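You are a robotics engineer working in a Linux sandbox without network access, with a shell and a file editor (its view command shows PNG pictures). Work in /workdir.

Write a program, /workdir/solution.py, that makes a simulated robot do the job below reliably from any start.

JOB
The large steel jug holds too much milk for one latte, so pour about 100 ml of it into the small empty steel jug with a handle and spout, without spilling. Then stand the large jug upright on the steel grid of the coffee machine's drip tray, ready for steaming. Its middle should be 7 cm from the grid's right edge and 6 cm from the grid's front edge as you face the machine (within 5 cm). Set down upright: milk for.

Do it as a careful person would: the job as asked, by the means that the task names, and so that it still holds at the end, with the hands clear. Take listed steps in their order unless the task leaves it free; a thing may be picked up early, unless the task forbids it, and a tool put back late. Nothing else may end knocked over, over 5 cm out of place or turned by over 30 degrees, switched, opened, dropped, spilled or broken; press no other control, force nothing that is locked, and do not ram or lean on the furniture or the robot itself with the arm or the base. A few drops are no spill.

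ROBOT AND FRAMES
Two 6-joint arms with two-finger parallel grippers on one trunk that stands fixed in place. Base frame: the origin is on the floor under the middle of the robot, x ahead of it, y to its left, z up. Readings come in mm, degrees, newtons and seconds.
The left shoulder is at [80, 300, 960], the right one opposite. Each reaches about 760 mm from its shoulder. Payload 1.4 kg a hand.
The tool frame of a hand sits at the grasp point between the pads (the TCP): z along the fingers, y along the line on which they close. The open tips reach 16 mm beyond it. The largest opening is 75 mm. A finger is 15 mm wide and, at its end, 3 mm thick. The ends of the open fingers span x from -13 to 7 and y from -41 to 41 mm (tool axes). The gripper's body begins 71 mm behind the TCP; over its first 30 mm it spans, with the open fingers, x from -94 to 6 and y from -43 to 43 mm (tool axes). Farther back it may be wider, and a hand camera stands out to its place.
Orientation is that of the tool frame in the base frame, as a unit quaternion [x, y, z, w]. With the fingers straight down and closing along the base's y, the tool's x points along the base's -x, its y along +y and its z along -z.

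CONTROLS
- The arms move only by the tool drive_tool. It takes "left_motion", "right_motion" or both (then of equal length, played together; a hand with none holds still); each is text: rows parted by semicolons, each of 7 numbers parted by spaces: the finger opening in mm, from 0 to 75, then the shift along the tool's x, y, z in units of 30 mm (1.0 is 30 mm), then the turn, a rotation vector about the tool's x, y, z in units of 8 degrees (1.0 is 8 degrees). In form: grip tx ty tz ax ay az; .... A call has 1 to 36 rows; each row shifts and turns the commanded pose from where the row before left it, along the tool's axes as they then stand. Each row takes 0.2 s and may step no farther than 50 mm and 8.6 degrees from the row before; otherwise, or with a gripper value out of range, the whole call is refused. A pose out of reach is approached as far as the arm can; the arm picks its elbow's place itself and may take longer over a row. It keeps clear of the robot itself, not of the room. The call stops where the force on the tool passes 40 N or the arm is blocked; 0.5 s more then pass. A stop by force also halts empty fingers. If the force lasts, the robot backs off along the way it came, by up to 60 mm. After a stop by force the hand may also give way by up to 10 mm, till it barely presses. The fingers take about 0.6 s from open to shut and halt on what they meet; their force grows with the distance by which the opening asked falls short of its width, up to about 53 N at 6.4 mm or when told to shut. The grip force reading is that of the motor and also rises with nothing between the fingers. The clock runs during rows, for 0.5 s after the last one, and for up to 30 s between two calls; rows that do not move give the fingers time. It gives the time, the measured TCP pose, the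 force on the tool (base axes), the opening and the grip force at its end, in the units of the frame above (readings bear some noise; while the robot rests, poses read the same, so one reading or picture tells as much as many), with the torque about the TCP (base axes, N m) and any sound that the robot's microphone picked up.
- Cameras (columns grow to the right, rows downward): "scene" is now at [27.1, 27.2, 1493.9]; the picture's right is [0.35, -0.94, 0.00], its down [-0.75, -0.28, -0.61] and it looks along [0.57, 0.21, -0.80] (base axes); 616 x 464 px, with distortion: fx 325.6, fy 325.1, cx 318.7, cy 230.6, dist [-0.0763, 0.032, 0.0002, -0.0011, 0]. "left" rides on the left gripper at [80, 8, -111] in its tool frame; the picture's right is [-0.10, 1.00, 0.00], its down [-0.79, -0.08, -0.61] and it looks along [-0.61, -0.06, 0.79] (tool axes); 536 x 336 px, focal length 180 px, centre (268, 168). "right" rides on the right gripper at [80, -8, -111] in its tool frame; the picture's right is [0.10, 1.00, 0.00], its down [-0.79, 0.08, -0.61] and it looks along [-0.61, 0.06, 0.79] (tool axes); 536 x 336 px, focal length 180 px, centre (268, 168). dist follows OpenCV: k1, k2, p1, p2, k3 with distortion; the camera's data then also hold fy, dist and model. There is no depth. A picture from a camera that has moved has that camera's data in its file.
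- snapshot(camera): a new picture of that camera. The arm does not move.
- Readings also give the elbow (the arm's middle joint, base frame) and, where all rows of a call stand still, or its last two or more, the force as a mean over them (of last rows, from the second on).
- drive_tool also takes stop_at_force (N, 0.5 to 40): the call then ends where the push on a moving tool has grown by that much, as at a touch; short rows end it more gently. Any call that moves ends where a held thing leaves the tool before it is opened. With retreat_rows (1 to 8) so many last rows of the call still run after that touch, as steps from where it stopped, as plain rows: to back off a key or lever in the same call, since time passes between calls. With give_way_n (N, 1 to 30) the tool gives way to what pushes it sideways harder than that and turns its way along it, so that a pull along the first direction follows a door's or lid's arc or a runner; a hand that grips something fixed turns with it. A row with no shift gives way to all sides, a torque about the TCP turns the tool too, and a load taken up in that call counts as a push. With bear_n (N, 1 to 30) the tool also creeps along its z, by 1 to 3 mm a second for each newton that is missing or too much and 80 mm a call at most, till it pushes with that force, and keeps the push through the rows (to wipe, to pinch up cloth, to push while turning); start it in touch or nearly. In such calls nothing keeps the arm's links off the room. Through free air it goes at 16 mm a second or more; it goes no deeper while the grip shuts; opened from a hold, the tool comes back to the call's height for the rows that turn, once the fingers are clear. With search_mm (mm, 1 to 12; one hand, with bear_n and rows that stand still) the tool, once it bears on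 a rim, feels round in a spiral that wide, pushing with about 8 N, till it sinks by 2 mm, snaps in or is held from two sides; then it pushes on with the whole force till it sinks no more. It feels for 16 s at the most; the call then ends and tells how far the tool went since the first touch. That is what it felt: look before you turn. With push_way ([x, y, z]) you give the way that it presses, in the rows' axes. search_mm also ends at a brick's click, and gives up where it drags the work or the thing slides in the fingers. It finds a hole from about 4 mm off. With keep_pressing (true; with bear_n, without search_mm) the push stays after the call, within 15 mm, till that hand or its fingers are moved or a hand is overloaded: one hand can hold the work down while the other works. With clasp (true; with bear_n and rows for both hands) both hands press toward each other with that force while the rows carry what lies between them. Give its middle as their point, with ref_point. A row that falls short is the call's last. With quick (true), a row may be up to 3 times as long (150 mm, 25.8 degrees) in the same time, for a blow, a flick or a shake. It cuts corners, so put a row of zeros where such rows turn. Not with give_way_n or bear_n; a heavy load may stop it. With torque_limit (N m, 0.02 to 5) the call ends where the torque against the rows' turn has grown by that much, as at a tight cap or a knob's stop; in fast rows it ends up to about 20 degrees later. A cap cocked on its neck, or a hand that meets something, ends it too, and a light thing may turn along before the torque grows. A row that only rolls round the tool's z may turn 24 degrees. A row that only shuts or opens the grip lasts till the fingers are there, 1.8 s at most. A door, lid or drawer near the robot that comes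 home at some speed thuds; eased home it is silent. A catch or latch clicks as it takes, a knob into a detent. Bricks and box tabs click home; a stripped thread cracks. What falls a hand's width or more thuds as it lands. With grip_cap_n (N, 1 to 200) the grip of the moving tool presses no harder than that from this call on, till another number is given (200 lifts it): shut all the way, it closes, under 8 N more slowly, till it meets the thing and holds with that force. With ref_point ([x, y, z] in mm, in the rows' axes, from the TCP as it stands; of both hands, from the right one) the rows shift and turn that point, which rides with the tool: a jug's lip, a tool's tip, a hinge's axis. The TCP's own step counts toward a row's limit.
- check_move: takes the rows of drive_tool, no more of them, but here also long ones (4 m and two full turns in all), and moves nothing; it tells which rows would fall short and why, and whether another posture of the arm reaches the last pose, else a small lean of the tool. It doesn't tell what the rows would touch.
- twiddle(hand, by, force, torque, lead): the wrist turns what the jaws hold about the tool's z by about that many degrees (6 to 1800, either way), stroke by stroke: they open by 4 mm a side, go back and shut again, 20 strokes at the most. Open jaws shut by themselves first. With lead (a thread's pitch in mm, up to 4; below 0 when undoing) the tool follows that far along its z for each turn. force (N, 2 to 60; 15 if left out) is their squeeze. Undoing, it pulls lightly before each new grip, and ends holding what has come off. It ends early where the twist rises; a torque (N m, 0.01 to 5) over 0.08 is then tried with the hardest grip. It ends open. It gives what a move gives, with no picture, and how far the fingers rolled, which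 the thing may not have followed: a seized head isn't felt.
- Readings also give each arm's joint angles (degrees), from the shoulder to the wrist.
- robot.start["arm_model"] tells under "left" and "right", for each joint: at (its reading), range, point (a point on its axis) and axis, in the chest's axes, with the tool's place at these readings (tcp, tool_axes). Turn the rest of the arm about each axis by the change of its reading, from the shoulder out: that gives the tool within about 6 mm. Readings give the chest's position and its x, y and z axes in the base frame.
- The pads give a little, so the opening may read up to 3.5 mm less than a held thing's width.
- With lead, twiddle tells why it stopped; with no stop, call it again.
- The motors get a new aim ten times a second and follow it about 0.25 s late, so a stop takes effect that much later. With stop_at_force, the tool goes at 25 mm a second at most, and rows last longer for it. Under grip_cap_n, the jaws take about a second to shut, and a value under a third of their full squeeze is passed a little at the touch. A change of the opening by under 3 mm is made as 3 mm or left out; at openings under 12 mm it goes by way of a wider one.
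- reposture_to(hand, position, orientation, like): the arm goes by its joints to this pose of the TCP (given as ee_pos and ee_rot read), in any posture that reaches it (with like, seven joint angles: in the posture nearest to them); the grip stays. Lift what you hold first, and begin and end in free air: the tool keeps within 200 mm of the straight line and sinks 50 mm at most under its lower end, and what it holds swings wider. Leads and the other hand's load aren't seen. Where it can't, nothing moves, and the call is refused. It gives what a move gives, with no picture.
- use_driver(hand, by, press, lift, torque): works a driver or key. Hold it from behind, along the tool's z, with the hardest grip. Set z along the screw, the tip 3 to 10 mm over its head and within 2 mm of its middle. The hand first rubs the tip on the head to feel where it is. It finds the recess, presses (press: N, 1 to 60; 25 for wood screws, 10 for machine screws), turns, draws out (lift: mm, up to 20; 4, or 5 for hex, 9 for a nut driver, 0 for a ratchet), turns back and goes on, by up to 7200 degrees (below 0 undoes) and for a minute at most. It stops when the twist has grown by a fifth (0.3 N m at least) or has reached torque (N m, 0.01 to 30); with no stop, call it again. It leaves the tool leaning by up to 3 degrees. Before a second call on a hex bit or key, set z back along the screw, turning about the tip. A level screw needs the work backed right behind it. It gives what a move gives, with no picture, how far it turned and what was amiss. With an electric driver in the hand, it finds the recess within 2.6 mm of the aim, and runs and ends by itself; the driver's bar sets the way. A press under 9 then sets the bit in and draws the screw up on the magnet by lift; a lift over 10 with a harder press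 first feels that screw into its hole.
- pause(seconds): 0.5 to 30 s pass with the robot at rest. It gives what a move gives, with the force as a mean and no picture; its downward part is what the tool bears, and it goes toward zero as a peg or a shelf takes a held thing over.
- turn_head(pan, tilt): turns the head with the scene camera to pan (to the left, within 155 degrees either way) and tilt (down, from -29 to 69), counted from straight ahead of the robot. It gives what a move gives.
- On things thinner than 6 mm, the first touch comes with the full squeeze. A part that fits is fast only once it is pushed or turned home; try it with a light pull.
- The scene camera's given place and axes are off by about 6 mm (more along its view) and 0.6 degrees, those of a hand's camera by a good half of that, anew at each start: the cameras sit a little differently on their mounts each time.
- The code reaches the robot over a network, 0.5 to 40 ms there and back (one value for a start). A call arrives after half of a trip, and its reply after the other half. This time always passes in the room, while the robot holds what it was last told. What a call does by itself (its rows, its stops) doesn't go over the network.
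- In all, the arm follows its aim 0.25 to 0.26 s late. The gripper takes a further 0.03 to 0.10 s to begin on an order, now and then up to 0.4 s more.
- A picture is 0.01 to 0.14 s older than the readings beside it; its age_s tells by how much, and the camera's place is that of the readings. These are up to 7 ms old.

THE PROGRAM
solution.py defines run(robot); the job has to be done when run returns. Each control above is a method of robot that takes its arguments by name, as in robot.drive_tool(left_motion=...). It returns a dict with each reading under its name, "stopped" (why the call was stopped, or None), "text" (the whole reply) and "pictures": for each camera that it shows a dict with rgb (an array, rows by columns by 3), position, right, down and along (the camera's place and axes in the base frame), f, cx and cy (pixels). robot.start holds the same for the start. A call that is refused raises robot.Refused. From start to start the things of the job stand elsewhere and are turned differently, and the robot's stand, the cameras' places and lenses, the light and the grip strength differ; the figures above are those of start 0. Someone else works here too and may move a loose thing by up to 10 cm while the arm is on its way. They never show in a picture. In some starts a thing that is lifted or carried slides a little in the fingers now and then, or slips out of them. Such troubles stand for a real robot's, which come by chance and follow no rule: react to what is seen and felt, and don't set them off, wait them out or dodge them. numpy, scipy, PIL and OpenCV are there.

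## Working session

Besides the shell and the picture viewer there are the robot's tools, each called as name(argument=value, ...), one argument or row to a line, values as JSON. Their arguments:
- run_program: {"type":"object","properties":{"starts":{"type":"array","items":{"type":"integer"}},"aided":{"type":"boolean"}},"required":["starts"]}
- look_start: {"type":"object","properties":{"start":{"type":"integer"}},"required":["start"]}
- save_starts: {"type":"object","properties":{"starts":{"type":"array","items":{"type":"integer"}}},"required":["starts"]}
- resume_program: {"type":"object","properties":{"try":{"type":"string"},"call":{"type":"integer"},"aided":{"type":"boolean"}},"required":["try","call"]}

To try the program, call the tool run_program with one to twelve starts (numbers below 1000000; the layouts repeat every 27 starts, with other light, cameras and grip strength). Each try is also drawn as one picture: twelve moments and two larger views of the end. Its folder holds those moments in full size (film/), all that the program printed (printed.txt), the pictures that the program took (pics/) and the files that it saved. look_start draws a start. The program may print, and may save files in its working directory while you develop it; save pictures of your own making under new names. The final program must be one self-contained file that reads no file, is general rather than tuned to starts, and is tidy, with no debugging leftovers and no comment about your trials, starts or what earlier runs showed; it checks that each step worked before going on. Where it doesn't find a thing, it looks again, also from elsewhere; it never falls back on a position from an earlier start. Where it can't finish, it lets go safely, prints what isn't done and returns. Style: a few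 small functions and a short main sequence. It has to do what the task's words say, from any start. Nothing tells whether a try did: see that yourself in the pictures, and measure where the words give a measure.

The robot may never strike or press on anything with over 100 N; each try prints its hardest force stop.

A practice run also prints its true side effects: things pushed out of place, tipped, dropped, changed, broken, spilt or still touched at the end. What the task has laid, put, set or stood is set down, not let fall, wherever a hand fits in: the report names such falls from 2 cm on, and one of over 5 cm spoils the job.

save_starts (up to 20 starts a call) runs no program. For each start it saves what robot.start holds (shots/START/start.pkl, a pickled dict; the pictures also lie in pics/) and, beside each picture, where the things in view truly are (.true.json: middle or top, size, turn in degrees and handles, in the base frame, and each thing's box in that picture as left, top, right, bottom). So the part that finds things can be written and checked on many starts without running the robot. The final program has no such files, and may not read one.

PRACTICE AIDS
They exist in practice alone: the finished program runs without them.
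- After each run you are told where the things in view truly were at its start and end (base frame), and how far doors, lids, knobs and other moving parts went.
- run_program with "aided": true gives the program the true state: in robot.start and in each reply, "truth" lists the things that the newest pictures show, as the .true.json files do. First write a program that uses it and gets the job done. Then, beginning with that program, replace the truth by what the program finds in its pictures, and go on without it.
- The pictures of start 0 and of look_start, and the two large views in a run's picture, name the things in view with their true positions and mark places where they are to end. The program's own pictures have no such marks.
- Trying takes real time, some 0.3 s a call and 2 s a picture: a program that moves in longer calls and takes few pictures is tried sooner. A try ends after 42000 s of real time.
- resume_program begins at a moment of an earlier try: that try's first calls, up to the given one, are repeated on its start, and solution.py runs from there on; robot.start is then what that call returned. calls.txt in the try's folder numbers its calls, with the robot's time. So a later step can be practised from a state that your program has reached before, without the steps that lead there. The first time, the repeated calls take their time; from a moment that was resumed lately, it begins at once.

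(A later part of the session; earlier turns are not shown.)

View /tmp/a.png

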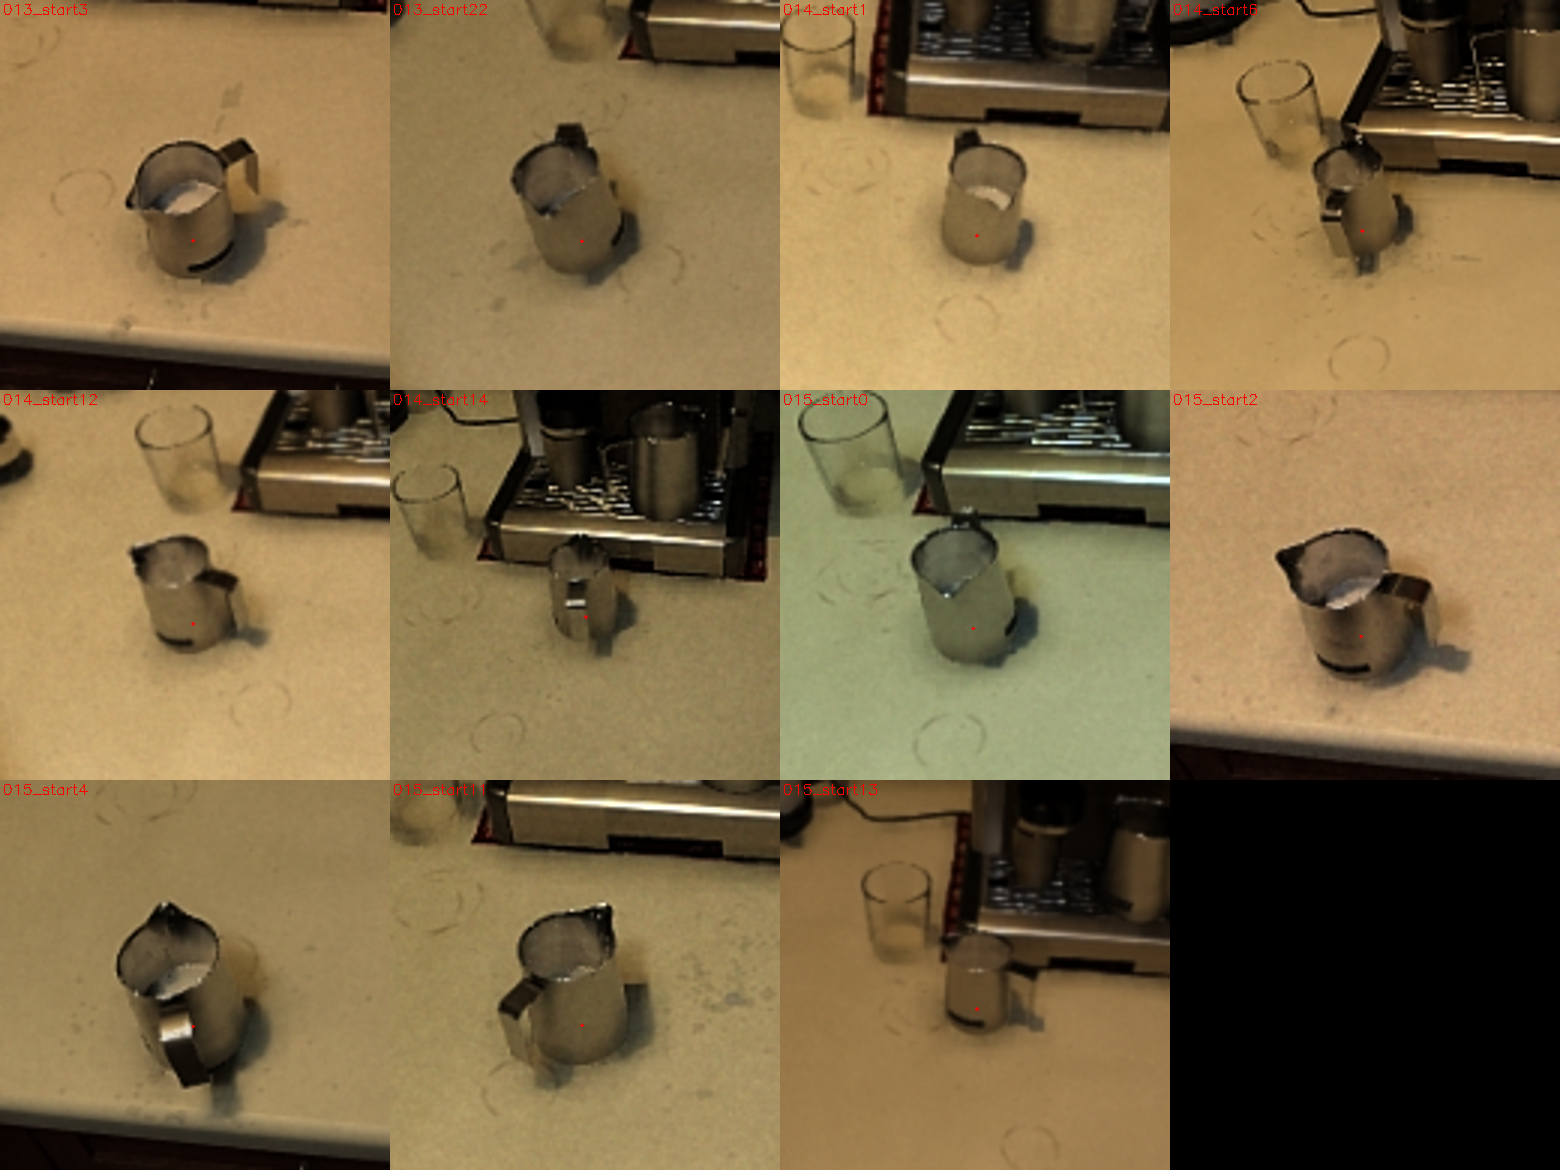

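```bash
cd /workdir/dev; wc -l k.py v.py p.py m.py j.py spy.py; cat mk.sh; cat k.py
```

```text
  140 k.py
  238 v.py
  184 p.py
  160 m.py
  293 j.py
   60 spy.py
 1075 total
#!/bin/bash
cd /workdir/dev; cat "$@" | grep -v -E "^from (k|m|v|p|j|dbg) import" > ../solution.py
from collections import namedtuple
from itertools import combinations, product

import cv2
import numpy as np
from scipy.ndimage import gaussian_filter, map_coordinates
from scipy.spatial.transform import Rotation

# Lengths are in mm, angles in degrees, poses are 4 x 4 matrices in the base frame.
X, Y, Z = np.eye(3)
SIDE = {"left": 1, "right": -1}
JOINT_LOW = np.array([-148, -88, 25, -88, 2, -118.0])
JOINT_HIGH = np.array([173, 118, 175, 88, 175, 118.0])
JOINT_SPRING = np.array([80, 80, 80, 10, 10, 10.0])  # N m per radian
JOINT_LAG = np.array([0.3, 0.5, 0.45, 0.4, 0.35, 0.3])  # how far friction holds a joint back
JOINT_DOUBT = np.array([0.4, 0.5, 0.5, 3.0, 1.5, 3.5])  # how far a joint's reading may be off
UPPER_ARM, FOREARM, FOREARM_BEND = 264.0, np.hypot(245, 60), np.degrees(np.arctan2(60, 245))
LONGEST_SPAN = 513.0  # from the shoulder to the wrist
COUNTER = 900.0

PORTION, SHORTFALL = 100.0, 10.0  # ml
GOAL = np.array([60.0, 70.0])  # from the grid's front edge and from its right edge
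EMPTY_WEIGHT, USUAL_FILL = 1.7, 270.0  # N, ml
POUR_LEAD = 5.2  # a running stream needs this much more tilt than brings the milk to the lip
POUR_ROWS = 14  # rows of rest at the steepest tilt
OPEN = 42.0
HEAD_POSES = [(5, 45), (-15, 48), (22, 48), (5, 38)]
STANDING_MATCH, HELD_MATCH, CLOSE_MATCH, MILK_CONTRAST = 0.29, 0.25, 0.25, 0.02
ATTEMPTS = 8


# ---------------------------------------------------------------- geometry

def shift(x=0.0, y=0.0, z=0.0):
    offset = np.stack(np.broadcast_arrays(x, y, z), -1)
    pose = np.tile(np.eye(4), offset.shape[:-1] + (1, 1))
    pose[..., :3, 3] = offset
    return pose


def spin(vector):
    """The pose that turns by a rotation vector, or a stack of them."""
    vector = np.radians(np.asarray(vector, float))
    pose = np.tile(np.eye(4), vector.shape[:-1] + (1, 1))
    pose[..., :3, :3] = Rotation.from_rotvec(vector.reshape(-1, 3)).as_matrix().reshape(vector.shape + (3,))
    return pose


def turn(axis, angle):
    return spin(np.multiply.outer(angle, axis))


def apply(pose, points):
    return np.asarray(points) @ pose[..., :3, :3].swapaxes(-1, -2) + pose[..., None, :3, 3]


def inverse(pose):
    return np.linalg.inv(pose)


def unshifted(pose):
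    return shift(*-pose[:3, 3]) @ pose


def azimuth_of(vector):
    return np.degrees(np.arctan2(vector[1], vector[0]))


def tool_axes(azimuth, pitch=0.0, roll=0.0):
    """Fingers pointing toward the azimuth, pitched down from level; roll 0 has the camera beneath."""
    return turn(Z, azimuth) @ turn(Y, 90.0 + pitch) @ turn(Z, roll)


def step(start, end):
    """Shift and rotation vector from one pose to another, in the axes of the first."""
    change = inverse(start) @ end
    return change[:3, 3], np.degrees(Rotation.from_matrix(change[:3, :3]).as_rotvec())


def line(start, end, mm=20.0, degrees=5.0):
    """Poses along the straight way, without the first."""
    offset, angle = step(start, end)
    count = int(max(np.linalg.norm(offset) / mm, np.linalg.norm(angle) / degrees)) + 1
    share = np.arange(1, count + 1)[:, None] / count
    return start @ shift(*(share * offset).T) @ spin(share * angle)


# ---------------------------------------------------------------- arm model

def joints(hand, pose):
    """Joint angles for tool poses; where a pose is beyond reach, the tool falls short but keeps its direction."""
    side = SIDE[hand]
    wrist = pose[..., :3, 3] - 166.4 * pose[..., :3, 2] - 44.0 * pose[..., :3, 0] - [60, 300 * side, 960]
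    azimuth = np.degrees(np.arctan2(wrist[..., 1], wrist[..., 0]))
    axes = turn(Z, -azimuth) @ pose
    yaw = np.degrees(np.arcsin(np.clip(axes[..., 1, 2], -1, 1)))
    pitch = np.arctan2(-axes[..., 2, 2], axes[..., 0, 2])
    sin, cos = np.sin(pitch), np.cos(pitch)
    roll = np.degrees(np.arctan2(sin * axes[..., 0, 1] + cos * axes[..., 2, 1],
                                 -sin * axes[..., 0, 0] - cos * axes[..., 2, 0]))
    out, up = np.hypot(wrist[..., 0], wrist[..., 1]) - 20 - 74 * cos, wrist[..., 2] + 74 * sin
    span = np.minimum(np.hypot(out, up), LONGEST_SPAN)
    inner = np.clip((span ** 2 + UPPER_ARM ** 2 - FOREARM ** 2) / (2 * span * UPPER_ARM), -1, 1)
    outer = np.clip((span ** 2 - UPPER_ARM ** 2 - FOREARM ** 2) / (2 * UPPER_ARM * FOREARM), -1, 1)
    shoulder = np.degrees(np.arctan2(out, up) - np.arccos(inner))
    elbow = np.degrees(np.arccos(outer)) + FOREARM_BEND
    return np.stack([-side * azimuth, shoulder, elbow, np.degrees(pitch) + 90 - shoulder - elbow,
                     90 + side * yaw, -side * roll], -1)


def chain(hand, angles):
    """Tool pose, and each joint's place and axis, for joint angles."""
    side = SIDE[hand]
    links = [((60, 300 * side, 960), -side * Z, 0), ((20, 0, 0), Y, 0), ((0, 0, UPPER_ARM), Y, 90),
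             ((245, 0, 60), Y, 0), ((74, 0, 0), side * Z, 90), ((0, 0, 0), -side * X, 0)]
    pose, places, axes = np.eye(4), [], []
    for index, (offset, axis, zero) in enumerate(links):
        pose = pose @ shift(*offset) @ turn(axis, angles[..., index] - zero)
        places.append(pose[..., :3, 3])
        axes.append(pose[..., :3, :3] @ axis)
    return pose @ turn(Y, 90.0) @ shift(44, 0, 166.4), np.stack(places, -2), np.stack(axes, -2)


def joint_path(hand, poses):
    """Tool poses through some others by the shortest way of the joints, without the first."""
    angles = joints(hand, np.array(poses))
    legs = [np.linspace(a, b, int(np.abs(b - a).max() / 3.5) + 2)[1:] for a, b in zip(angles, angles[1:])]
    return chain(hand, np.vstack(legs))[0]


def sag(hand, angles, weight, centre):
    """How far the soft joints give under a weight (N) whose centre is given in the tool frame."""
    tool, places, axes = chain(hand, angles)
    torque = (np.cross(apply(tool, [centre]) - places, -Z) * axes).sum(-1) / 1000
    return np.degrees(np.asarray(weight)[..., None] * torque / JOINT_SPRING)


def slack(angles):
    """Degrees left to the nearest joint limit."""
    return np.minimum(angles - JOINT_LOW, JOINT_HIGH - angles).min(-1)
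```

```bash
cd /workdir/dev; cat v.py
```

```text
from k import *


# ---------------------------------------------------------------- shapes

# A jug's frame has its origin under its axis and x toward the handle; the small jug is the large one scaled.
SMALL = np.diag([0.82, 0.82, 0.82, 1.0])
LIP = np.array([-55.7, 0.0, 109.0])
# The machine's frame has its origin on the grid's front right corner, x to the back and y to the left.
GRID_HEIGHT = COUNTER + 61
MACHINE_EDGES = [
    [(-35, 0, -4), (-35, 268, -4)], [(-37, -22, -59), (-37, 290, -59)], [(113, 0, 0), (113, 160, 0)],
    [(113, 0, 0), (-33, 0, 0), (-37, 0, -55)], [(95, 268, 0), (-33, 268, 0), (-37, 268, -55)],
    [(-37, 84, -57), (-37, 84, -41), (-37, 184, -41), (-37, 184, -57)],
    [(4, 0, 186), (4, 268, 186)], [(4, 0, 294), (4, 268, 294)],
    [(4, 202, 214), (4, 260, 214), (4, 260, 252), (4, 202, 252), (4, 202, 214)]]


def ring(radius, azimuth, height):
    azimuth = np.radians(azimuth)
    return np.stack(np.broadcast_arrays(radius * np.cos(azimuth), radius * np.sin(azimuth), height), -1)


def wall_radius(height):
    return np.interp(height, [6, 50, 95], [44.0, 41.3, 39.3])


def rim(around):
    spout = np.exp(-((180 - np.abs(around)) / 17.4) ** 3)
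    return ring(41.2 + 14.5 * spout, around, 105.2 + 4.1 * spout)


def body_curves(eye):
    """The sides and the foot of a jug as they show from a point in its frame."""
    facing, height = np.degrees(np.arctan2(eye[1], eye[0])), np.linspace(6, 95, 14)
    radius = wall_radius(height)
    half = np.degrees(np.arccos(np.clip((radius - 0.053 * (eye[2] - height)) / np.hypot(*eye[:2]), -1, 1)))
    return [ring(radius, facing + half, height), ring(radius, facing - half, height),
            ring(43.3, facing + np.linspace(-0.9, 0.9, 20) * half[0], 1.5)]


def handle_curves():
    bend = np.linspace(0, np.pi / 2, 4)
    profile = np.r_[np.linspace([42, 0, 97], [64.5, 0, 96.4], 6),
                    np.c_[67.6 + 8.5 * np.sin(bend), 0 * bend, 87.9 + 8.5 * np.cos(bend)],
                    np.linspace([76.1, 0, 84], [72.4, 0, 27], 10)]
    return [profile + 8.9 * Y, profile - 8.9 * Y, np.linspace([72.4, -6, 27], [72.4, 6, 27], 4)]


def sticker_curves():
    around, height = np.linspace(-126, -54, 13), np.linspace(15, 23, 3)
    return ([ring(wall_radius(edge) + 0.3, around, edge) for edge in (14, 24)]
            + [ring(wall_radius(height) + 0.3, end, height) for end in around[[0, -1]]])


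def strokes(curves):
    """The points of some curves and their tangents."""
    return np.vstack(curves), np.vstack([np.gradient(curve, axis=0) for curve in curves])


def bare_jug_outline(eye, more=()):
    """The visible edges of a jug without its handle, which the fingers cover when it is held."""
    points, tangents = strokes([rim(np.r_[-180:-140:3.0, -140:140:7.0, 140:181:3.0]), *body_curves(eye),
                                *sticker_curves(), *more])
    toward = (eye - points) / np.linalg.norm(eye - points, axis=1)[:, None]
    x, y, z = (points[:, None] + toward[:, None] * np.arange(6, 130, 4)[:, None]).T
    behind = ((np.hypot(x, y) < 42.5 - 0.06 * z) & (z > 0) & (z < 103)).any(0)
    under_spout = (points[:, 0] < -30) & (points[:, 2] > 45) & (points[:, 2] < 100)
    return points[~behind & ~under_spout], tangents[~behind & ~under_spout]


def jug_outline(eye):
    return bare_jug_outline(eye, handle_curves())


def unblocked(eye, targets, centres, radii):
    """Whether each target shows from the eye past some balls."""
    ray = (targets - eye)[..., None, :]
    along = (((centres - eye) * ray).sum(-1) / np.square(ray).sum(-1)).clip(0, 1)
    return (np.linalg.norm(eye + along[..., None] * ray - centres, axis=-1) > radii).all(-1)


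def partly_hidden(shape, pose, centres, radii):
    """A shape at about this pose, without what some balls hide of it."""
    def outline(eye):
        points, tangents = shape(eye)
        shown = unblocked(eye, points, apply(inverse(pose), centres), radii / np.linalg.norm(pose[:3, 0]))
        return (points[shown], tangents[shown]) if shown.sum() > 20 else (points, tangents)
    return outline


def machine_outline(eye):
    return strokes([np.linspace(a, b, int(np.linalg.norm(np.subtract(a, b)) / 10) + 3)[1:-1]
                    for edge in MACHINE_EDGES for a, b in zip(edge, edge[1:])])


# ---------------------------------------------------------------- seeing

class View:
    """A picture with its camera, and how strongly edges of twelve directions run through each pixel."""

    def __init__(self, picture):
        self.picture, self.eye = picture, np.array(picture["position"], float)
        grey = np.log(picture["rgb"].astype(np.float32).mean(2) + 12)
        gx, gy, gxx, gxy, gyy = (gaussian_filter(grey, 1.0, order=order)
                                 for order in [(0, 1), (1, 0), (0, 2), (1, 1), (2, 0)])
        angle = np.arange(12, dtype=np.float32)[:, None, None] * np.float32(np.pi / 12)
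        c, s = np.cos(angle), np.sin(angle)
        strength = np.hypot(c * gx + s * gy, c * c * gxx + 2 * c * s * gxy + s * s * gyy)
        strength /= strength + 0.04
        self.edges = {0: strength - 0.7 * np.roll(strength, 6, 0)}
        for blur in (1, 2, 4):
            self.edges[blur] = np.array([cv2.GaussianBlur(layer, (0, 0), blur) for layer in self.edges[0]])

    def pixels(self, points):
        camera = self.picture
        seen = (points - self.eye) @ np.array([camera["right"], camera["down"], camera["along"]]).T
        depth = np.maximum(seen[..., 2], 1.0)
        x, y = seen[..., 0] / depth, seen[..., 1] / depth
        k1, k2, p1, p2, k3 = camera.get("dist", np.zeros(5))
        r2 = np.minimum(x * x + y * y, 2.0)
        gain = 1 + r2 * (k1 + r2 * (k2 + r2 * k3))
        x, y = x * gain + 2 * p1 * x * y + p2 * (r2 + 2 * x * x), y * gain + p1 * (r2 + 2 * y * y) + 2 * p2 * x * y
        return camera["cx"] - 0.5 + camera["f"] * x, camera["cy"] - 0.5 + camera.get("fy", camera["f"]) * y

    def brightness(self, points, colours=slice(3)):
        layer = np.log(self.picture["rgb"][..., colours].mean(2) + 12)
        return map_coordinates(layer, self.pixels(points)[::-1], order=1, mode="nearest")

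    def match(self, poses, outline, blur):
        """How well an outline lies on the picture's edges at each pose."""
        points, tangents = outline
        u, v = self.pixels(apply(poses, points))
        u2, v2 = self.pixels(apply(poses, points + 0.1 * tangents))
        layer = np.round(np.arctan2(u2 - u, v - v2) * 12 / np.pi) % 12
        return map_coordinates(self.edges[blur], [layer, v, u], order=1, cval=0.1).mean(-1)

    def eye_in(self, pose):
        return apply(inverse(pose), [self.eye])[0]

    def fit(self, shape, guess, spread, blurs=(4, 4, 2, 2, 2, 2, 1, 1, 1, 1, 0, 0, 0, 0, 0)):
        """The best pose of a shape and its match; spread is how far the guess may be off, in shifts and turns."""
        random = np.random.default_rng(0)

        def moved(change):
            change = change * spread
            return shift(*change[..., :3].T) @ guess @ shift(z=70) @ spin(change[..., 3:]) @ shift(z=-70)

        mean, covariance = np.zeros(6), np.eye(6)
        for index, blur in enumerate(blurs):
            outline = shape(self.eye_in(moved(mean)))
            changes = random.multivariate_normal(mean, covariance, 1500 if index < 2 else 400)
            scores = self.match(moved(changes), outline, blur) - 0.002 * np.square(changes).sum(1)
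            best = changes[np.argsort(-scores)[:30]]
            mean, covariance = best.mean(0), 1.4 * np.cov(best.T) + 1e-4 * np.eye(6)
        return moved(mean), self.match(moved(mean), outline, 0)


def grid(*axes):
    return [values.ravel() for values in np.meshgrid(*axes)]


def jug_candidates(view, scale, xs, ys):
    """Places on the counter where a jug of this scale fits the picture, each with its match."""
    x, y = grid(xs, ys)
    facing = np.degrees(np.arctan2(view.eye[1] - y, view.eye[0] - x))
    round_part = strokes([ring(41.2, np.arange(0, 360, 9), 105.2), *body_curves(np.array([500, 0, 600]))])
    scores = view.match(shift(x, y, COUNTER) @ turn(Z, facing) @ scale, round_part, 1)
    found = []
    for _ in range(4):
        peak = scores.argmax()
        scores[np.hypot(x - x[peak], y - y[peak]) < 40] = -1
        near = shift(*grid(x[peak] + np.arange(-12, 13, 4), y[peak] + np.arange(-6, 7, 3), COUNTER))
        trials = []
        for yaw in np.arange(0, 360, 8.0):
            poses = near @ turn(Z, yaw) @ scale
            matches = view.match(poses, jug_outline(view.eye_in(poses[0])), 0)
            trials.append((matches.max(), poses[matches.argmax()]))
        guess = max(trials, key=lambda trial: trial[0])[1]
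        found.append(view.fit(jug_outline, guess, [5, 5, 0, 0, 0, 6], (1, 1, 0, 0, 0)))
    return found


def find_jugs(view, machine, scales):
    """The pose and match of each jug; no two may be the same thing, and a jug's steel mirrors the counter."""
    xs, ys = np.arange(350, machine[0, 3] - 45, 5), np.arange(-500, 500, 5)
    counter = np.median(view.brightness(np.stack(grid(xs[::5], ys[::5], COUNTER), -1)))

    def rated(pose, match):
        wall = np.mean(view.brightness(apply(pose, np.vstack(body_curves(view.eye_in(pose))[:2]) * [0.8, 0.8, 0.7])))
        return pose, match - 0.2 * max(counter - wall - 0.35, 0)

    choices = product(*([rated(*found) for found in jug_candidates(view, scale, xs, ys)] for scale in scales))
    apart = [choice for choice in choices
             if all(np.linalg.norm(a[0][:2, 3] - b[0][:2, 3]) > 70 for a, b in combinations(choice, 2))]
    return max(apart, key=lambda choice: sum(match for _, match in choice))


def find_machine(view):
    poses = shift(*grid(np.arange(640, 820, 8), np.arange(-500, 400, 6), GRID_HEIGHT))
    guess = poses[view.match(poses, machine_outline(None), 2).argmax()]
    return view.fit(machine_outline, guess, [10, 10, 0, 0, 0, 1.5], (2, 2, 1, 1, 1, 0, 0))


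# ---------------------------------------------------------------- the milk

def inside_of_jug():
    """The middles of the 2 mm cubes that fill the large jug."""
    x, y, z = grid(np.arange(-57, 45, 2.0), np.arange(-45, 46, 2.0), np.arange(3, 110, 2.0))
    spout = np.hypot(*rim(np.degrees(np.arctan2(y, x)))[:, :2].T) - 40
    inside = np.hypot(x, y) < wall_radius(z) - 1.8 + spout * np.clip((z - 60) / 49, 0, 1) ** 2
    return np.c_[x, y, z][inside]


CUBES, CUBE_ML = inside_of_jug(), 0.008
BLUE = slice(2, 3)  # milk in shadow differs from the steel most in this colour


def tilt_for(volume):
    """The tilt at which so much milk just reaches the lip."""
    tilts = np.arange(85, 15, -1.0)
    below = [((CUBES - LIP) @ [np.sin(angle), 0, np.cos(angle)] < 0).sum() for angle in np.radians(tilts)]
    return np.interp(volume, CUBE_ML * np.array(below), tilts)


def milk_volume(view, jug):
    """The milk in a nearly upright jug, from the line where it meets the far wall, and that line's contrast."""
    eye, levels = view.eye_in(jug), np.arange(10, 88, 0.25)[:, None]
    around = np.degrees(np.arctan2(-eye[1], -eye[0])) + np.linspace(-50, 50, 41)
    edge = ring(wall_radius(levels) - 1, around, levels)
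    edge[..., 2] -= edge[..., :2] @ jug[2, :2]
    at_rim = edge + (eye - edge) * (105 - edge[..., 2:]) / (eye[2] - edge[..., 2:])
    visible = np.hypot(at_rim[..., 0], at_rim[..., 1]) < 36
    below, above = (view.brightness(apply(jug, edge + offset * Z), BLUE) for offset in (-1.5, 1.5))
    rise = below - above
    contrast = gaussian_filter((rise.clip(-0.3, 0.3) * visible).sum(1) / np.maximum(visible.sum(1), 20), 2)
    level = levels[contrast.argmax(), 0]
    return CUBE_ML * ((level - CUBES[:, 2]) / 2 + 0.5).clip(0, 1).sum(), contrast.max()
```

```bash
cd /workdir/dev; cat p.py
```

```text
from v import *


# ---------------------------------------------------------------- planning

Grasp = namedtuple("Grasp", "hand tool by_handle")  # tool: its pose in the jug's frame
Room = namedtuple("Room", "eye machine small large", defaults=[None])

# Obstacles are upright prisms with rounded corners: x, y and z ranges, and the radius.
MACHINE_SOLIDS = [(-32, 300, -25, 293, -61, -12, 0), (120, 300, -25, 293, 0, 450, 0), (-5, 300, -25, 293, 182, 450, 0),
                  (66, 66, 75, 75, 158, 190, 40), (26, 26, 7, 7, 70, 190, 8), (76, 76, 204, 204, 0, 190, 34),
                  (-30, 300, 293, 900, -61, 60, 0), (-30, 300, -600, -60, -61, 40, 0)]
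SMALL_SOLIDS = [(0, 0, 0, 0, 0, 88, 36), (30, 60, -4, 4, 20, 81, 5), (-40, -30, 0, 0, 65, 90, 7)]
LARGE_SOLIDS = [(0, 0, 0, 0, 0, 108, 44), (-50, 72, 0, 0, 25, 108, 9)]
BASE_SOLIDS = [(320, 2000, -2000, 2000, 0, COUNTER - 15, 0), (-100, 30, -130, 130, 0, 1600, 50)]
# The hand and the held jug are sets of balls: x, y, z and the radius.
HAND_BALLS = np.array([(x, side * y, z, r) for side in (1, -1) for x, y, z, r in
                       [(0, 20, 4, 12), (-12, 26, -24, 22), (-36, 28, -60, 36), (-44, 20, -95, 42)]]
                      + [(-44, 0, -135, 38), (95, 0, -122, 20), (55, 0, -132, 14), (15, 0, -140, 14)])
JUG_BALLS = np.array([(*point, 8) for height in (10, 40, 70, 98)
                      for point in ring(wall_radius(height) - 6, np.arange(0, 360, 45), height)]
                     + [(-49, 0, 103, 7), (-41, 0, 86, 7), (70, 0, 32, 9), (72, 0, 62, 9)])
# A level hand pinches the flat top of the handle from the side, so that rolling the wrist pours.
# Where the handle can't be reached, a pinch on the rim serves to stand the jug elsewhere first.
GRASPS = ([Grasp(hand, shift(53.5 / np.cos(np.radians(slant)), 0, 94)
                 @ tool_axes(side * (slant - 90), 0, -side * 90.0) @ shift(z=-3), True)
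           for hand in SIDE for side in (1, -1) for slant in (2, 13, 24)]
          + [Grasp(hand, turn(Z, azimuth) @ shift(39, 0, 99) @ tool_axes(side * 90.0, 38), False)
             for hand in SIDE for side in (1, -1) for azimuth in (-125.0, -95.0, -65.0, 65.0, 95.0, 125.0)])
SKIM, CLEAR = 18.0, 120.0  # lifts for moving the jug on the counter, and over the small jug
AZIMUTHS = np.arange(0, 360, 12.0)


def distance(frame, solids, points):
    """From each point to the nearest of some prisms."""
    back = inverse(frame)
    local = points @ back[:3, :3].T + back[:3, 3]
    x, y, z = local[..., 0], local[..., 1], local[..., 2]
    return np.min([np.hypot(np.maximum(np.hypot(x - x.clip(x0, x1), y - y.clip(y0, y1)) - radius, 0),
                            z - z.clip(z0, z1)) for x0, x1, y0, y1, z0, z1, radius in solids], 0)


def clearance(room, centres, radii):
    obstacles = [(np.eye(4), BASE_SOLIDS), (room.machine, MACHINE_SOLIDS), (room.small, SMALL_SOLIDS), (room.large, LARGE_SOLIDS)]
    return (np.min([distance(frame, solids, centres) for frame, solids in obstacles if frame is not None], 0) - radii).min(-1)


def arm_balls(hand, angles):
    tool, places, axes = chain(hand, angles)
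    forearm = places[..., 2:3, :] + np.linspace(0, 1, 5)[:, None] * (places[..., 3:4, :] - places[..., 2:3, :])
    wrist = places[..., 4:5, :] + SIDE[hand] * np.array([[0], [72]]) * axes[..., 4:5, :]
    return (np.concatenate([apply(tool, HAND_BALLS[:, :3]), forearm, wrist], -2),
            np.r_[HAND_BALLS[:, 3], 55, 45, 40, 40, 45, 48, 44])


def risk(room, hand, tools, jugs=None):
    """Grows as tool poses near a joint's limit or an obstacle; infinite where they can't be taken."""
    angles = joints(hand, tools)
    usable = slack(angles) > 7
    gap = clearance(room, *arm_balls(hand, angles[usable]))
    if jugs is not None:
        gap = np.minimum(gap, clearance(room, apply(jugs[usable], JUG_BALLS[:, :3]), JUG_BALLS[:, 3]))
    risks = np.full(usable.shape, np.inf)
    risks[usable] = np.where(gap > 6, (12 / slack(angles[usable])) ** 2 + (12 / np.maximum(gap, 6)) ** 2, np.inf)
    return risks


def carry_risk(room, grasp, jugs):
    return risk(room, grasp.hand, jugs @ grasp.tool, jugs)


def approach(tool):
    """The tool's poses on the way to a grasp: looking from above, before the jug, close to it and on it."""
    return np.stack([shift(z=85) @ tool @ shift(15, 0, -62), tool @ shift(-6, 0, -62), tool @ shift(z=-30), tool], -3)


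def pick_risk(room, grasp, jugs):
    reaching = risk(room, grasp.hand, approach(jugs @ grasp.tool)).max(-1)
    return np.maximum(reaching, carry_risk(room, grasp, shift(z=SKIM) @ jugs)) + 4 * (not grasp.by_handle)


def skim_risk(room, grasp, jug, stations):
    """The risk of moving the jug low over the counter to each station."""
    start, ends = (joints(grasp.hand, shift(z=SKIM) @ pose @ grasp.tool) for pose in (jug, stations))
    tools = chain(grasp.hand, np.linspace(start, ends, 9))[0]
    return carry_risk(room, grasp, tools @ inverse(grasp.tool)).max(0)


def pour_poses(small, azimuth, tilt, margin=14.0):
    """The jug tilted with its lip over the small one's mouth, as low as keeps the two apart."""
    tilted = shift(*small[:3, 3]) @ turn(Z, azimuth) @ shift(3, 0, 108) @ turn(Y, -np.asarray(tilt)) @ shift(*-LIP)
    raised = shift(z=np.arange(0, 130, 2.0)) @ tilted[..., None, :, :]
    gaps = (distance(small, SMALL_SOLIDS, apply(raised, JUG_BALLS[:, :3])) - JUG_BALLS[:, 3]).min(-1)
    return shift(z=2.0 * (gaps < margin).sum(-1)) @ tilted


def in_sight(room, grasp, jugs, targets):
    """Whether the head camera sees the targets past the arm that holds the jug."""
    centres, radii = arm_balls(grasp.hand, joints(grasp.hand, jugs @ grasp.tool))
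    return unblocked(room.eye, targets, centres, radii + 12)


def best(risks, options):
    return risks.min(), options[risks.argmin()]


def plan_pour(room, grasp):
    """The risk and the handle's azimuth of the best way to pour."""
    jugs = pour_poses(room.small, AZIMUTHS[:, None], [0, 30, 45, 60, 72.0])
    seen = (in_sight(room, grasp, jugs[:, 2], apply(jugs[:, 2], [105 * Z])[:, 0])
            & in_sight(room, grasp, jugs[:, 0], room.small[:3, 3] + 88 * Z))
    toward = room.eye[:2] - room.small[:2, 3]
    facing_away = jugs[:, 0, :2, 0] @ toward / np.linalg.norm(toward)
    height = apply(jugs[:, 2], [LIP])[:, 0, 2] - COUNTER - 108
    return best(carry_risk(room, grasp, jugs).max(-1) + np.where(seen, 0, np.inf) + 0.5 * (facing_away + 0.4) ** 2 + height / 60, AZIMUTHS)


def plan_gauge(room, grasp):
    """The risk and the jug's pose of the best way to show its inside to the head camera."""
    ahead, sideways, azimuth = grid([225, 250], SIDE[grasp.hand] * np.array([0, 50]), AZIMUTHS)
    jugs = shift(room.eye[0] + ahead, room.eye[1] + sideways, room.eye[2] - 105 - 1.35 * np.hypot(ahead, sideways)) @ turn(Z, azimuth)
    seen = in_sight(room, grasp, jugs, jugs[:, :3, 3] + 105 * Z) & in_sight(room, grasp, jugs, jugs[:, :3, 3] + 10 * Z)
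    return best(carry_risk(room, grasp, jugs) + np.where(seen, 0, np.inf) + np.hypot(ahead, sideways) / 200 - 1, jugs)


def way_in(jug):
    """The jug's poses from before the machine to just over its place on the grid."""
    return shift(np.array([-150, -120, -90, -60, -30, 0]), 0, np.array([50, 50, 40, 26, 22, 20])) @ jug[..., None, :, :]


def plan_place(room, grasp):
    """The risk and the jug's pose of the best way to stand it on the grid."""
    left, azimuth = grid([76, 82, 88], AZIMUTHS)
    jugs = room.machine @ shift(54, left) @ turn(Z, azimuth)
    way_out = risk(room, grasp.hand, jugs @ grasp.tool @ shift(z=-60))
    return best(np.maximum(carry_risk(room, grasp, way_in(jugs)).max(-1), way_out) + (left - 76) / 60, jugs)


def plan_showing(room, grasp, target):
    """The jug's pose before the machine in which the arm hides little of it from the head camera."""
    turned = np.arange(-48, 49, 12.0)
    jugs = shift(z=25) @ way_in(target)[0] @ turn(Z, turned)
    marks = apply(jugs, ring(41, *grid(np.arange(0, 360, 45), [40, 105])))
    hidden = 1 - in_sight(room, grasp, jugs[:, None], marks).mean(1)
    return best(carry_risk(room, grasp, jugs) + 6 * hidden + np.abs(turned) / 30, jugs)[1]


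def plan_stations(room, near, goal_risks):
    """Poses to stand the jug at, and for each the risk of going on from there to the goal."""
    x, y, azimuth = grid([420, 480], near[1, 3] + np.arange(-240, 241, 60), AZIMUTHS)
    stations = shift(x, y, COUNTER) @ turn(Z, azimuth)
    risks = np.array([pick_risk(room, grasp, stations) for grasp in GRASPS])
    totals = np.array(goal_risks)
    for _ in range(3):
        onward = (risks + totals[:, None]).min(0) + 2 + np.abs(y - near[1, 3]) / 400
        totals = np.minimum(goal_risks, (risks + onward).min(1))
    return stations, onward


def plan_grasp(room, jug, goal_risks):
    """The grasp to take next, and where to stand the jug with it if that grasp doesn't serve the goal."""
    stations, onward = plan_stations(room, jug, goal_risks)
    options = []
    for grasp, goal_risk in zip(GRASPS, goal_risks):
        taking = pick_risk(room, grasp, jug)
        if taking < np.inf:
            moving, station = best(skim_risk(room, grasp, jug, stations) + pick_risk(room, grasp, stations) + onward, stations)
            options += [(taking + goal_risk, grasp, None), (taking + moving, grasp, station)]
    return min(options, key=lambda option: option[0], default=(np.inf, None, None))


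def route(room, hand, start, end, held):
    """Tool poses from start to end: directly, or with the arm drawn in on the way if that is clearer."""
    middle = joints(hand, np.array([start, end])).mean(0)
    drawn_in = chain(hand, np.r_[middle[0], 0, 125, middle[1:4].sum() - 125, middle[4:]])[0]

    def crowding(tools):
        gap = clearance(room, *arm_balls(hand, joints(hand, tools)))
        if held is not None:
            gap = np.minimum(gap, clearance(room, apply(tools @ inverse(held), JUG_BALLS[:, :3]), JUG_BALLS[:, 3]))
        return np.square(np.maximum(25 - gap, 0)).sum()

    direct, around = joint_path(hand, [start, end]), joint_path(hand, [start, drawn_in, end])
    return around if room and crowding(around) + 100 < crowding(direct) else direct
```

```bash
cd /workdir/dev; cat m.py spy.py
```

```text
from p import *


# ---------------------------------------------------------------- moving

class Setback(Exception):
    """A step did not work; the robot has to draw back and look again."""


class Arm:
    """Drives one arm to wanted poses, aiming off by what its joints give, hold back and misread."""

    def __init__(self, robot, hand):
        self.robot, self.hand, self.reply = robot, hand, robot.start
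        self.opening, self.weight, self.centre = OPEN, 0.0, np.zeros(3)
        self.bias, self.doubt = np.zeros(6), np.diag(JOINT_DOUBT ** 2)
        self.way_out = []  # the poses that lead back into free air
        self.take_stock()

    @property
    def read(self):
        pose = shift(*self.reply[self.hand + "_ee_pos"])
        pose[:3, :3] = Rotation.from_quat(self.reply[self.hand + "_ee_rot"]).as_matrix()
        return pose

    @property
    def fix(self):
        """Takes poses that go by the readings to the true ones."""
        angles = joints(self.hand, self.read)
        return chain(self.hand, angles + self.bias)[0] @ inverse(chain(self.hand, angles)[0])

    @property
    def at(self):
        return self.fix @ self.read

    @property
    def holding(self):
        return self.opening == 0 and 1.0 < self.reply[self.hand + "_opening"] < 8

    @property
    def miss(self):
        """How far the tool is from the wanted pose, counting 2 mm for a degree."""
        offset, angle = step(self.at, self.want)
        return max(np.linalg.norm(offset), 2 * np.linalg.norm(angle))

    def calibrate(self, seen):
        """Learns the joints' bias from how the standing jug seems to lean and hover (a Kalman step)."""
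        angles, jug = joints(self.hand, self.at), self.fix @ seen
        _, places, axes = chain(self.hand, angles)
        middle = apply(jug, [70 * Z])[0]
        effect = np.c_[axes[:, :2], np.radians(np.cross(axes, middle - places))[:, 2]].T
        error = np.r_[np.degrees(np.cross(jug[:3, 2], Z))[:2], COUNTER + 70 - middle[2]]
        gain = self.doubt @ effect.T @ inverse(effect @ self.doubt @ effect.T + np.diag([1.4, 1.4, 5.0]) ** 2)
        self.bias, self.doubt = self.bias + gain @ error, self.doubt - gain @ effect @ self.doubt
        self.angles = self.angles + gain @ error
        self.want = chain(self.hand, joints(self.hand, self.want) + gain @ error)[0]

    def stay(self):
        """Makes the place where the arm has come to rest the wanted one."""
        self.want, self.trim, self.lag = self.at, np.zeros(6), np.zeros(6)
        self.angles = joints(self.hand, self.want)

    def aim_for(self, angles, weight):
        angles = angles - self.bias - sag(self.hand, angles, weight, self.centre)
        return chain(self.hand, np.clip(angles, JOINT_LOW + 1, JOINT_HIGH - 1))[0]

    def take_stock(self):
        """Infers the motors' aim from the readings."""
        self.stay()
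        self.aim = self.aim_for(self.angles, self.weight)

    def follow(self, poses, weight=None, rest=2):
        """Goes through the poses, a row each, while the borne weight changes to the one given."""
        path = joints(self.hand, np.array(poses))
        if self.weight and slack(path).min() < -6:
            raise Setback(f"the {self.hand} arm can't carry the jug that way")
        weights = np.linspace(self.weight, self.weight if weight is None else weight, len(poses) + 1)[1:]
        aims = [self.aim]
        for angles, borne in zip(path + self.trim, weights):
            self.lag, self.angles = np.clip(self.lag + 2 * (angles - self.angles), -JOINT_LAG, JOINT_LAG), angles
            aims += list(line(aims[-1], self.aim_for(angles + self.lag, borne), 45, 8.2))
        aims += [aims[-1]] * rest
        self.want, self.weight = poses[-1], weights[-1]
        for first in range(1, len(aims), 36):
            self.send(aims[first:first + 36])

    def send(self, aims):
        rows = []
        for aim in aims:
            offset, angle = step(self.aim, aim)
            rows.append(" ".join(f"{value:.5f}" for value in [self.opening, *offset / 30, *angle / 8]))
            self.aim = aim
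        self.reply = self.robot.drive_tool(**{self.hand + "_motion": ";".join(rows)})
        if self.reply["stopped"] or self.weight and not self.holding:
            self.weight *= self.holding
            self.take_stock()
            raise Setback(f"the {self.hand} arm stopped: {self.reply['stopped'] or 'the jug left its fingers'}")

    def go(self, pose, mm=15.0, degrees=4.0, **options):
        self.follow(line(self.want, pose, mm, degrees), **options)

    def settle(self, mm=2.5):
        """Trims the aim until the readings agree with the wanted pose; for free air only."""
        for gain in (0.8, 0.6, 0.5):
            if self.miss < mm:
                return
            error = joints(self.hand, self.want) - joints(self.hand, self.at)
            self.trim = self.trim + np.clip(gain * error, -1.2, 1.2)
            self.follow([self.want], rest=1)
        if self.miss > 10:
            self.stay()
            raise Setback(f"something holds the {self.hand} arm back")

    def grip(self, opening):
        self.opening = opening
        self.follow([self.want], rest=4)

    def release(self):
        """Takes the spring out of the joints, so that the hand stays where it is, and opens."""
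        self.stay()
        self.follow([self.want], weight=0.0)
        self.grip(OPEN)
        back = self.want @ shift(z=-62)
        self.way_out = [back, shift(z=80) @ back]

    def leave(self, weight):
        while self.way_out:
            self.go(self.way_out.pop(0), mm=10, weight=weight * self.holding, rest=0)


class Hold:
    """The jug in a hand: turns wanted poses of the jug into poses of the tool, as pictures correct them."""

    def __init__(self, arm, grasp, jug):
        self.arm, self.grasp = arm, grasp
        self.offset = (jug @ grasp.tool)[:3, 3] - arm.at[:3, 3] - 3 * Z
        arm.centre = apply(inverse(grasp.tool), [(3, 0, 40)])[0]

    @property
    def jug(self):
        return shift(*self.offset) @ self.arm.at @ inverse(self.grasp.tool)

    def tools(self, jugs):
        return shift(*-self.offset) @ jugs @ self.grasp.tool

    def balls(self):
        centres, radii = arm_balls(self.arm.hand, joints(self.arm.hand, self.arm.at))
        return centres + self.offset, radii

    def find(self, view, spread=14):
        """Sees where the jug is and how far it has turned in the fingers; the readings tell its height and tilt better."""
        shape = partly_hidden(bare_jug_outline, self.jug, *self.balls())
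        jug, match = view.fit(shape, self.jug, [spread, spread, spread / 5, 0, 0, 5])
        if match < HELD_MATCH:
            raise Setback("the jug isn't seen in the hand")
        tool = self.grasp.tool
        turned = shift(*tool[:3, 3]) @ unshifted(inverse(jug) @ self.arm.at)
        self.grasp = self.grasp._replace(tool=turned)
        self.offset[:2] = (jug @ turned)[:2, 3] - self.arm.at[:2, 3]
        return jug


import pickle, time
np.set_printoptions(suppress=True, linewidth=200, precision=1)
LOG = []
class Spy:
    def __init__(s, robot): s.robot = robot; s.start = robot.start; s.Refused = robot.Refused
    def __getattr__(s, name):
        def call(**kw):
            r = getattr(s.robot, name)(**kw)
            LOG.append(dict(call=name, kw=kw, r={k: v for k, v in r.items() if k != 'pictures'}))
            return r
        return call
def _wrap(owner, name, what):
    f = owner[name] if isinstance(owner, dict) else getattr(owner, name)
    def g(*a, **k):
        LOG.append(dict(call='>' + name)); out = f(*a, **k); LOG.append(dict(call='<' + name, **what(a, out))); return out
    if isinstance(owner, dict): owner[name] = g
    else: setattr(owner, name, g)
_wrap(View, 'fit', lambda a, o: dict(shape=a[1].__name__ if a[1].__name__!='outline' else ('bare_masked' if abs(np.linalg.norm(a[2][:3,0])-1)<.01 else 'small_masked'), pts=apply(o[0], a[1](a[0].eye_in(o[0]))[0]).astype(np.float32) if len(LOG)<1e9 else 0, guess=a[2], spread=a[3], pose=o[0], match=o[1]))
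_wrap(globals(), 'milk_volume', lambda a, o: dict(jug=a[1], out=o))
_wrap(globals(), 'find_jugs', lambda a, o: dict(machine=a[1], out=o))
_wrap(globals(), 'plan_grasp', lambda a, o: dict(risk=o[0], grasp=o[1] and [i for i,g in enumerate(GRASPS) if g is o[1]][0], station=o[2]))
_wrap(globals(), 'tip', lambda a, o: dict(args=a[1:], reached=a[0].steepest, small=a[0].room.small))
for _n in ('pick_up', 'set_down', 'stand_on_grid', 'stand_aside'): _wrap(globals(), _n, lambda a, o: dict(target=a[0].jug, tool=a[0].hold and a[0].hold.grasp.tool.copy(), offset=a[0].hold and a[0].hold.offset.copy()))
_wrap(Arm, 'calibrate', lambda a, o: dict(hand=a[0].hand, bias=a[0].bias.copy(), jug=a[0].fix @ a[1]))
_wrap(Hold, 'find', lambda a, o: dict(tool=a[0].grasp.tool.copy(), offset=a[0].offset.copy(), jug=a[0].jug))
_wrap(Job, '__init__', lambda a, o: globals().update(JOB=a[0]) or {})
def peek(job):
    """dev only: look into the small jug with a hand camera"""
    if job.hold or not job.placed: return
    s = job.room.small[:3, 3]; opts = []
    for hand in SIDE:
        cam = np.array([80, 8 * SIDE[hand], -111.]); along = np.array([-.61, -.06 * SIDE[hand], .79])
        for az in np.arange(-90, 91, 15.):
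            for roll in (0, 180, 90, -90):
                for pitch in (10, 25, 40, 55, 70, 85):
                    T = tool_axes(az, pitch, roll); d = T[:3, :3] @ along
                    for el in (62,):
                        h = d[:2] / np.linalg.norm(d[:2]); ray = np.r_[h * np.cos(np.radians(el)), -np.sin(np.radians(el))]
                        ang = np.degrees(np.arccos(ray @ d)); inT = T[:3, :3].T @ ray
                        if ang > 32 or inT[0] < -.5: continue
                        opts.append((hand, shift(*(s + 86 * Z - 135 * ray - T[:3, :3] @ cam)) @ T))
    room = job.room
    rs = [risk(room, h, T[None])[0] + (30 / max(clearance(room, *arm_balls(h, joints(h, T))), 1)) ** 2 + 2 * (not job.arms[h].bias.any()) for h, T in opts]
    if min(rs) > 6: return print('no peek')
    h, T = opts[int(np.argmin(rs))]; arm = job.arms[h]
    travel(job, arm, shift(z=40) @ T); arm.go(T); arm.settle(5); v = job.view(h)
    J, m = v.fit(jug_outline, inverse(arm.fix) @ room.small @ SMALL, [14, 14, 8, 2, 2, 5])
    LOG.append(dict(call='peek', pose=J, fix=arm.fix))
    J = J.copy(); out = milk_volume(v, J)
    print('PEEK', round(m, 2), round(out[0] * .82 ** 3), round(out[1], 3))
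    arm.go(shift(z=60) @ T)
_run = run
def run(robot):
    try:
        _run(Spy(robot))
        try: peek(JOB)
        except Setback as e: print('peek failed', e)
    finally: pickle.dump(LOG, open('log.pkl', 'wb'))
```

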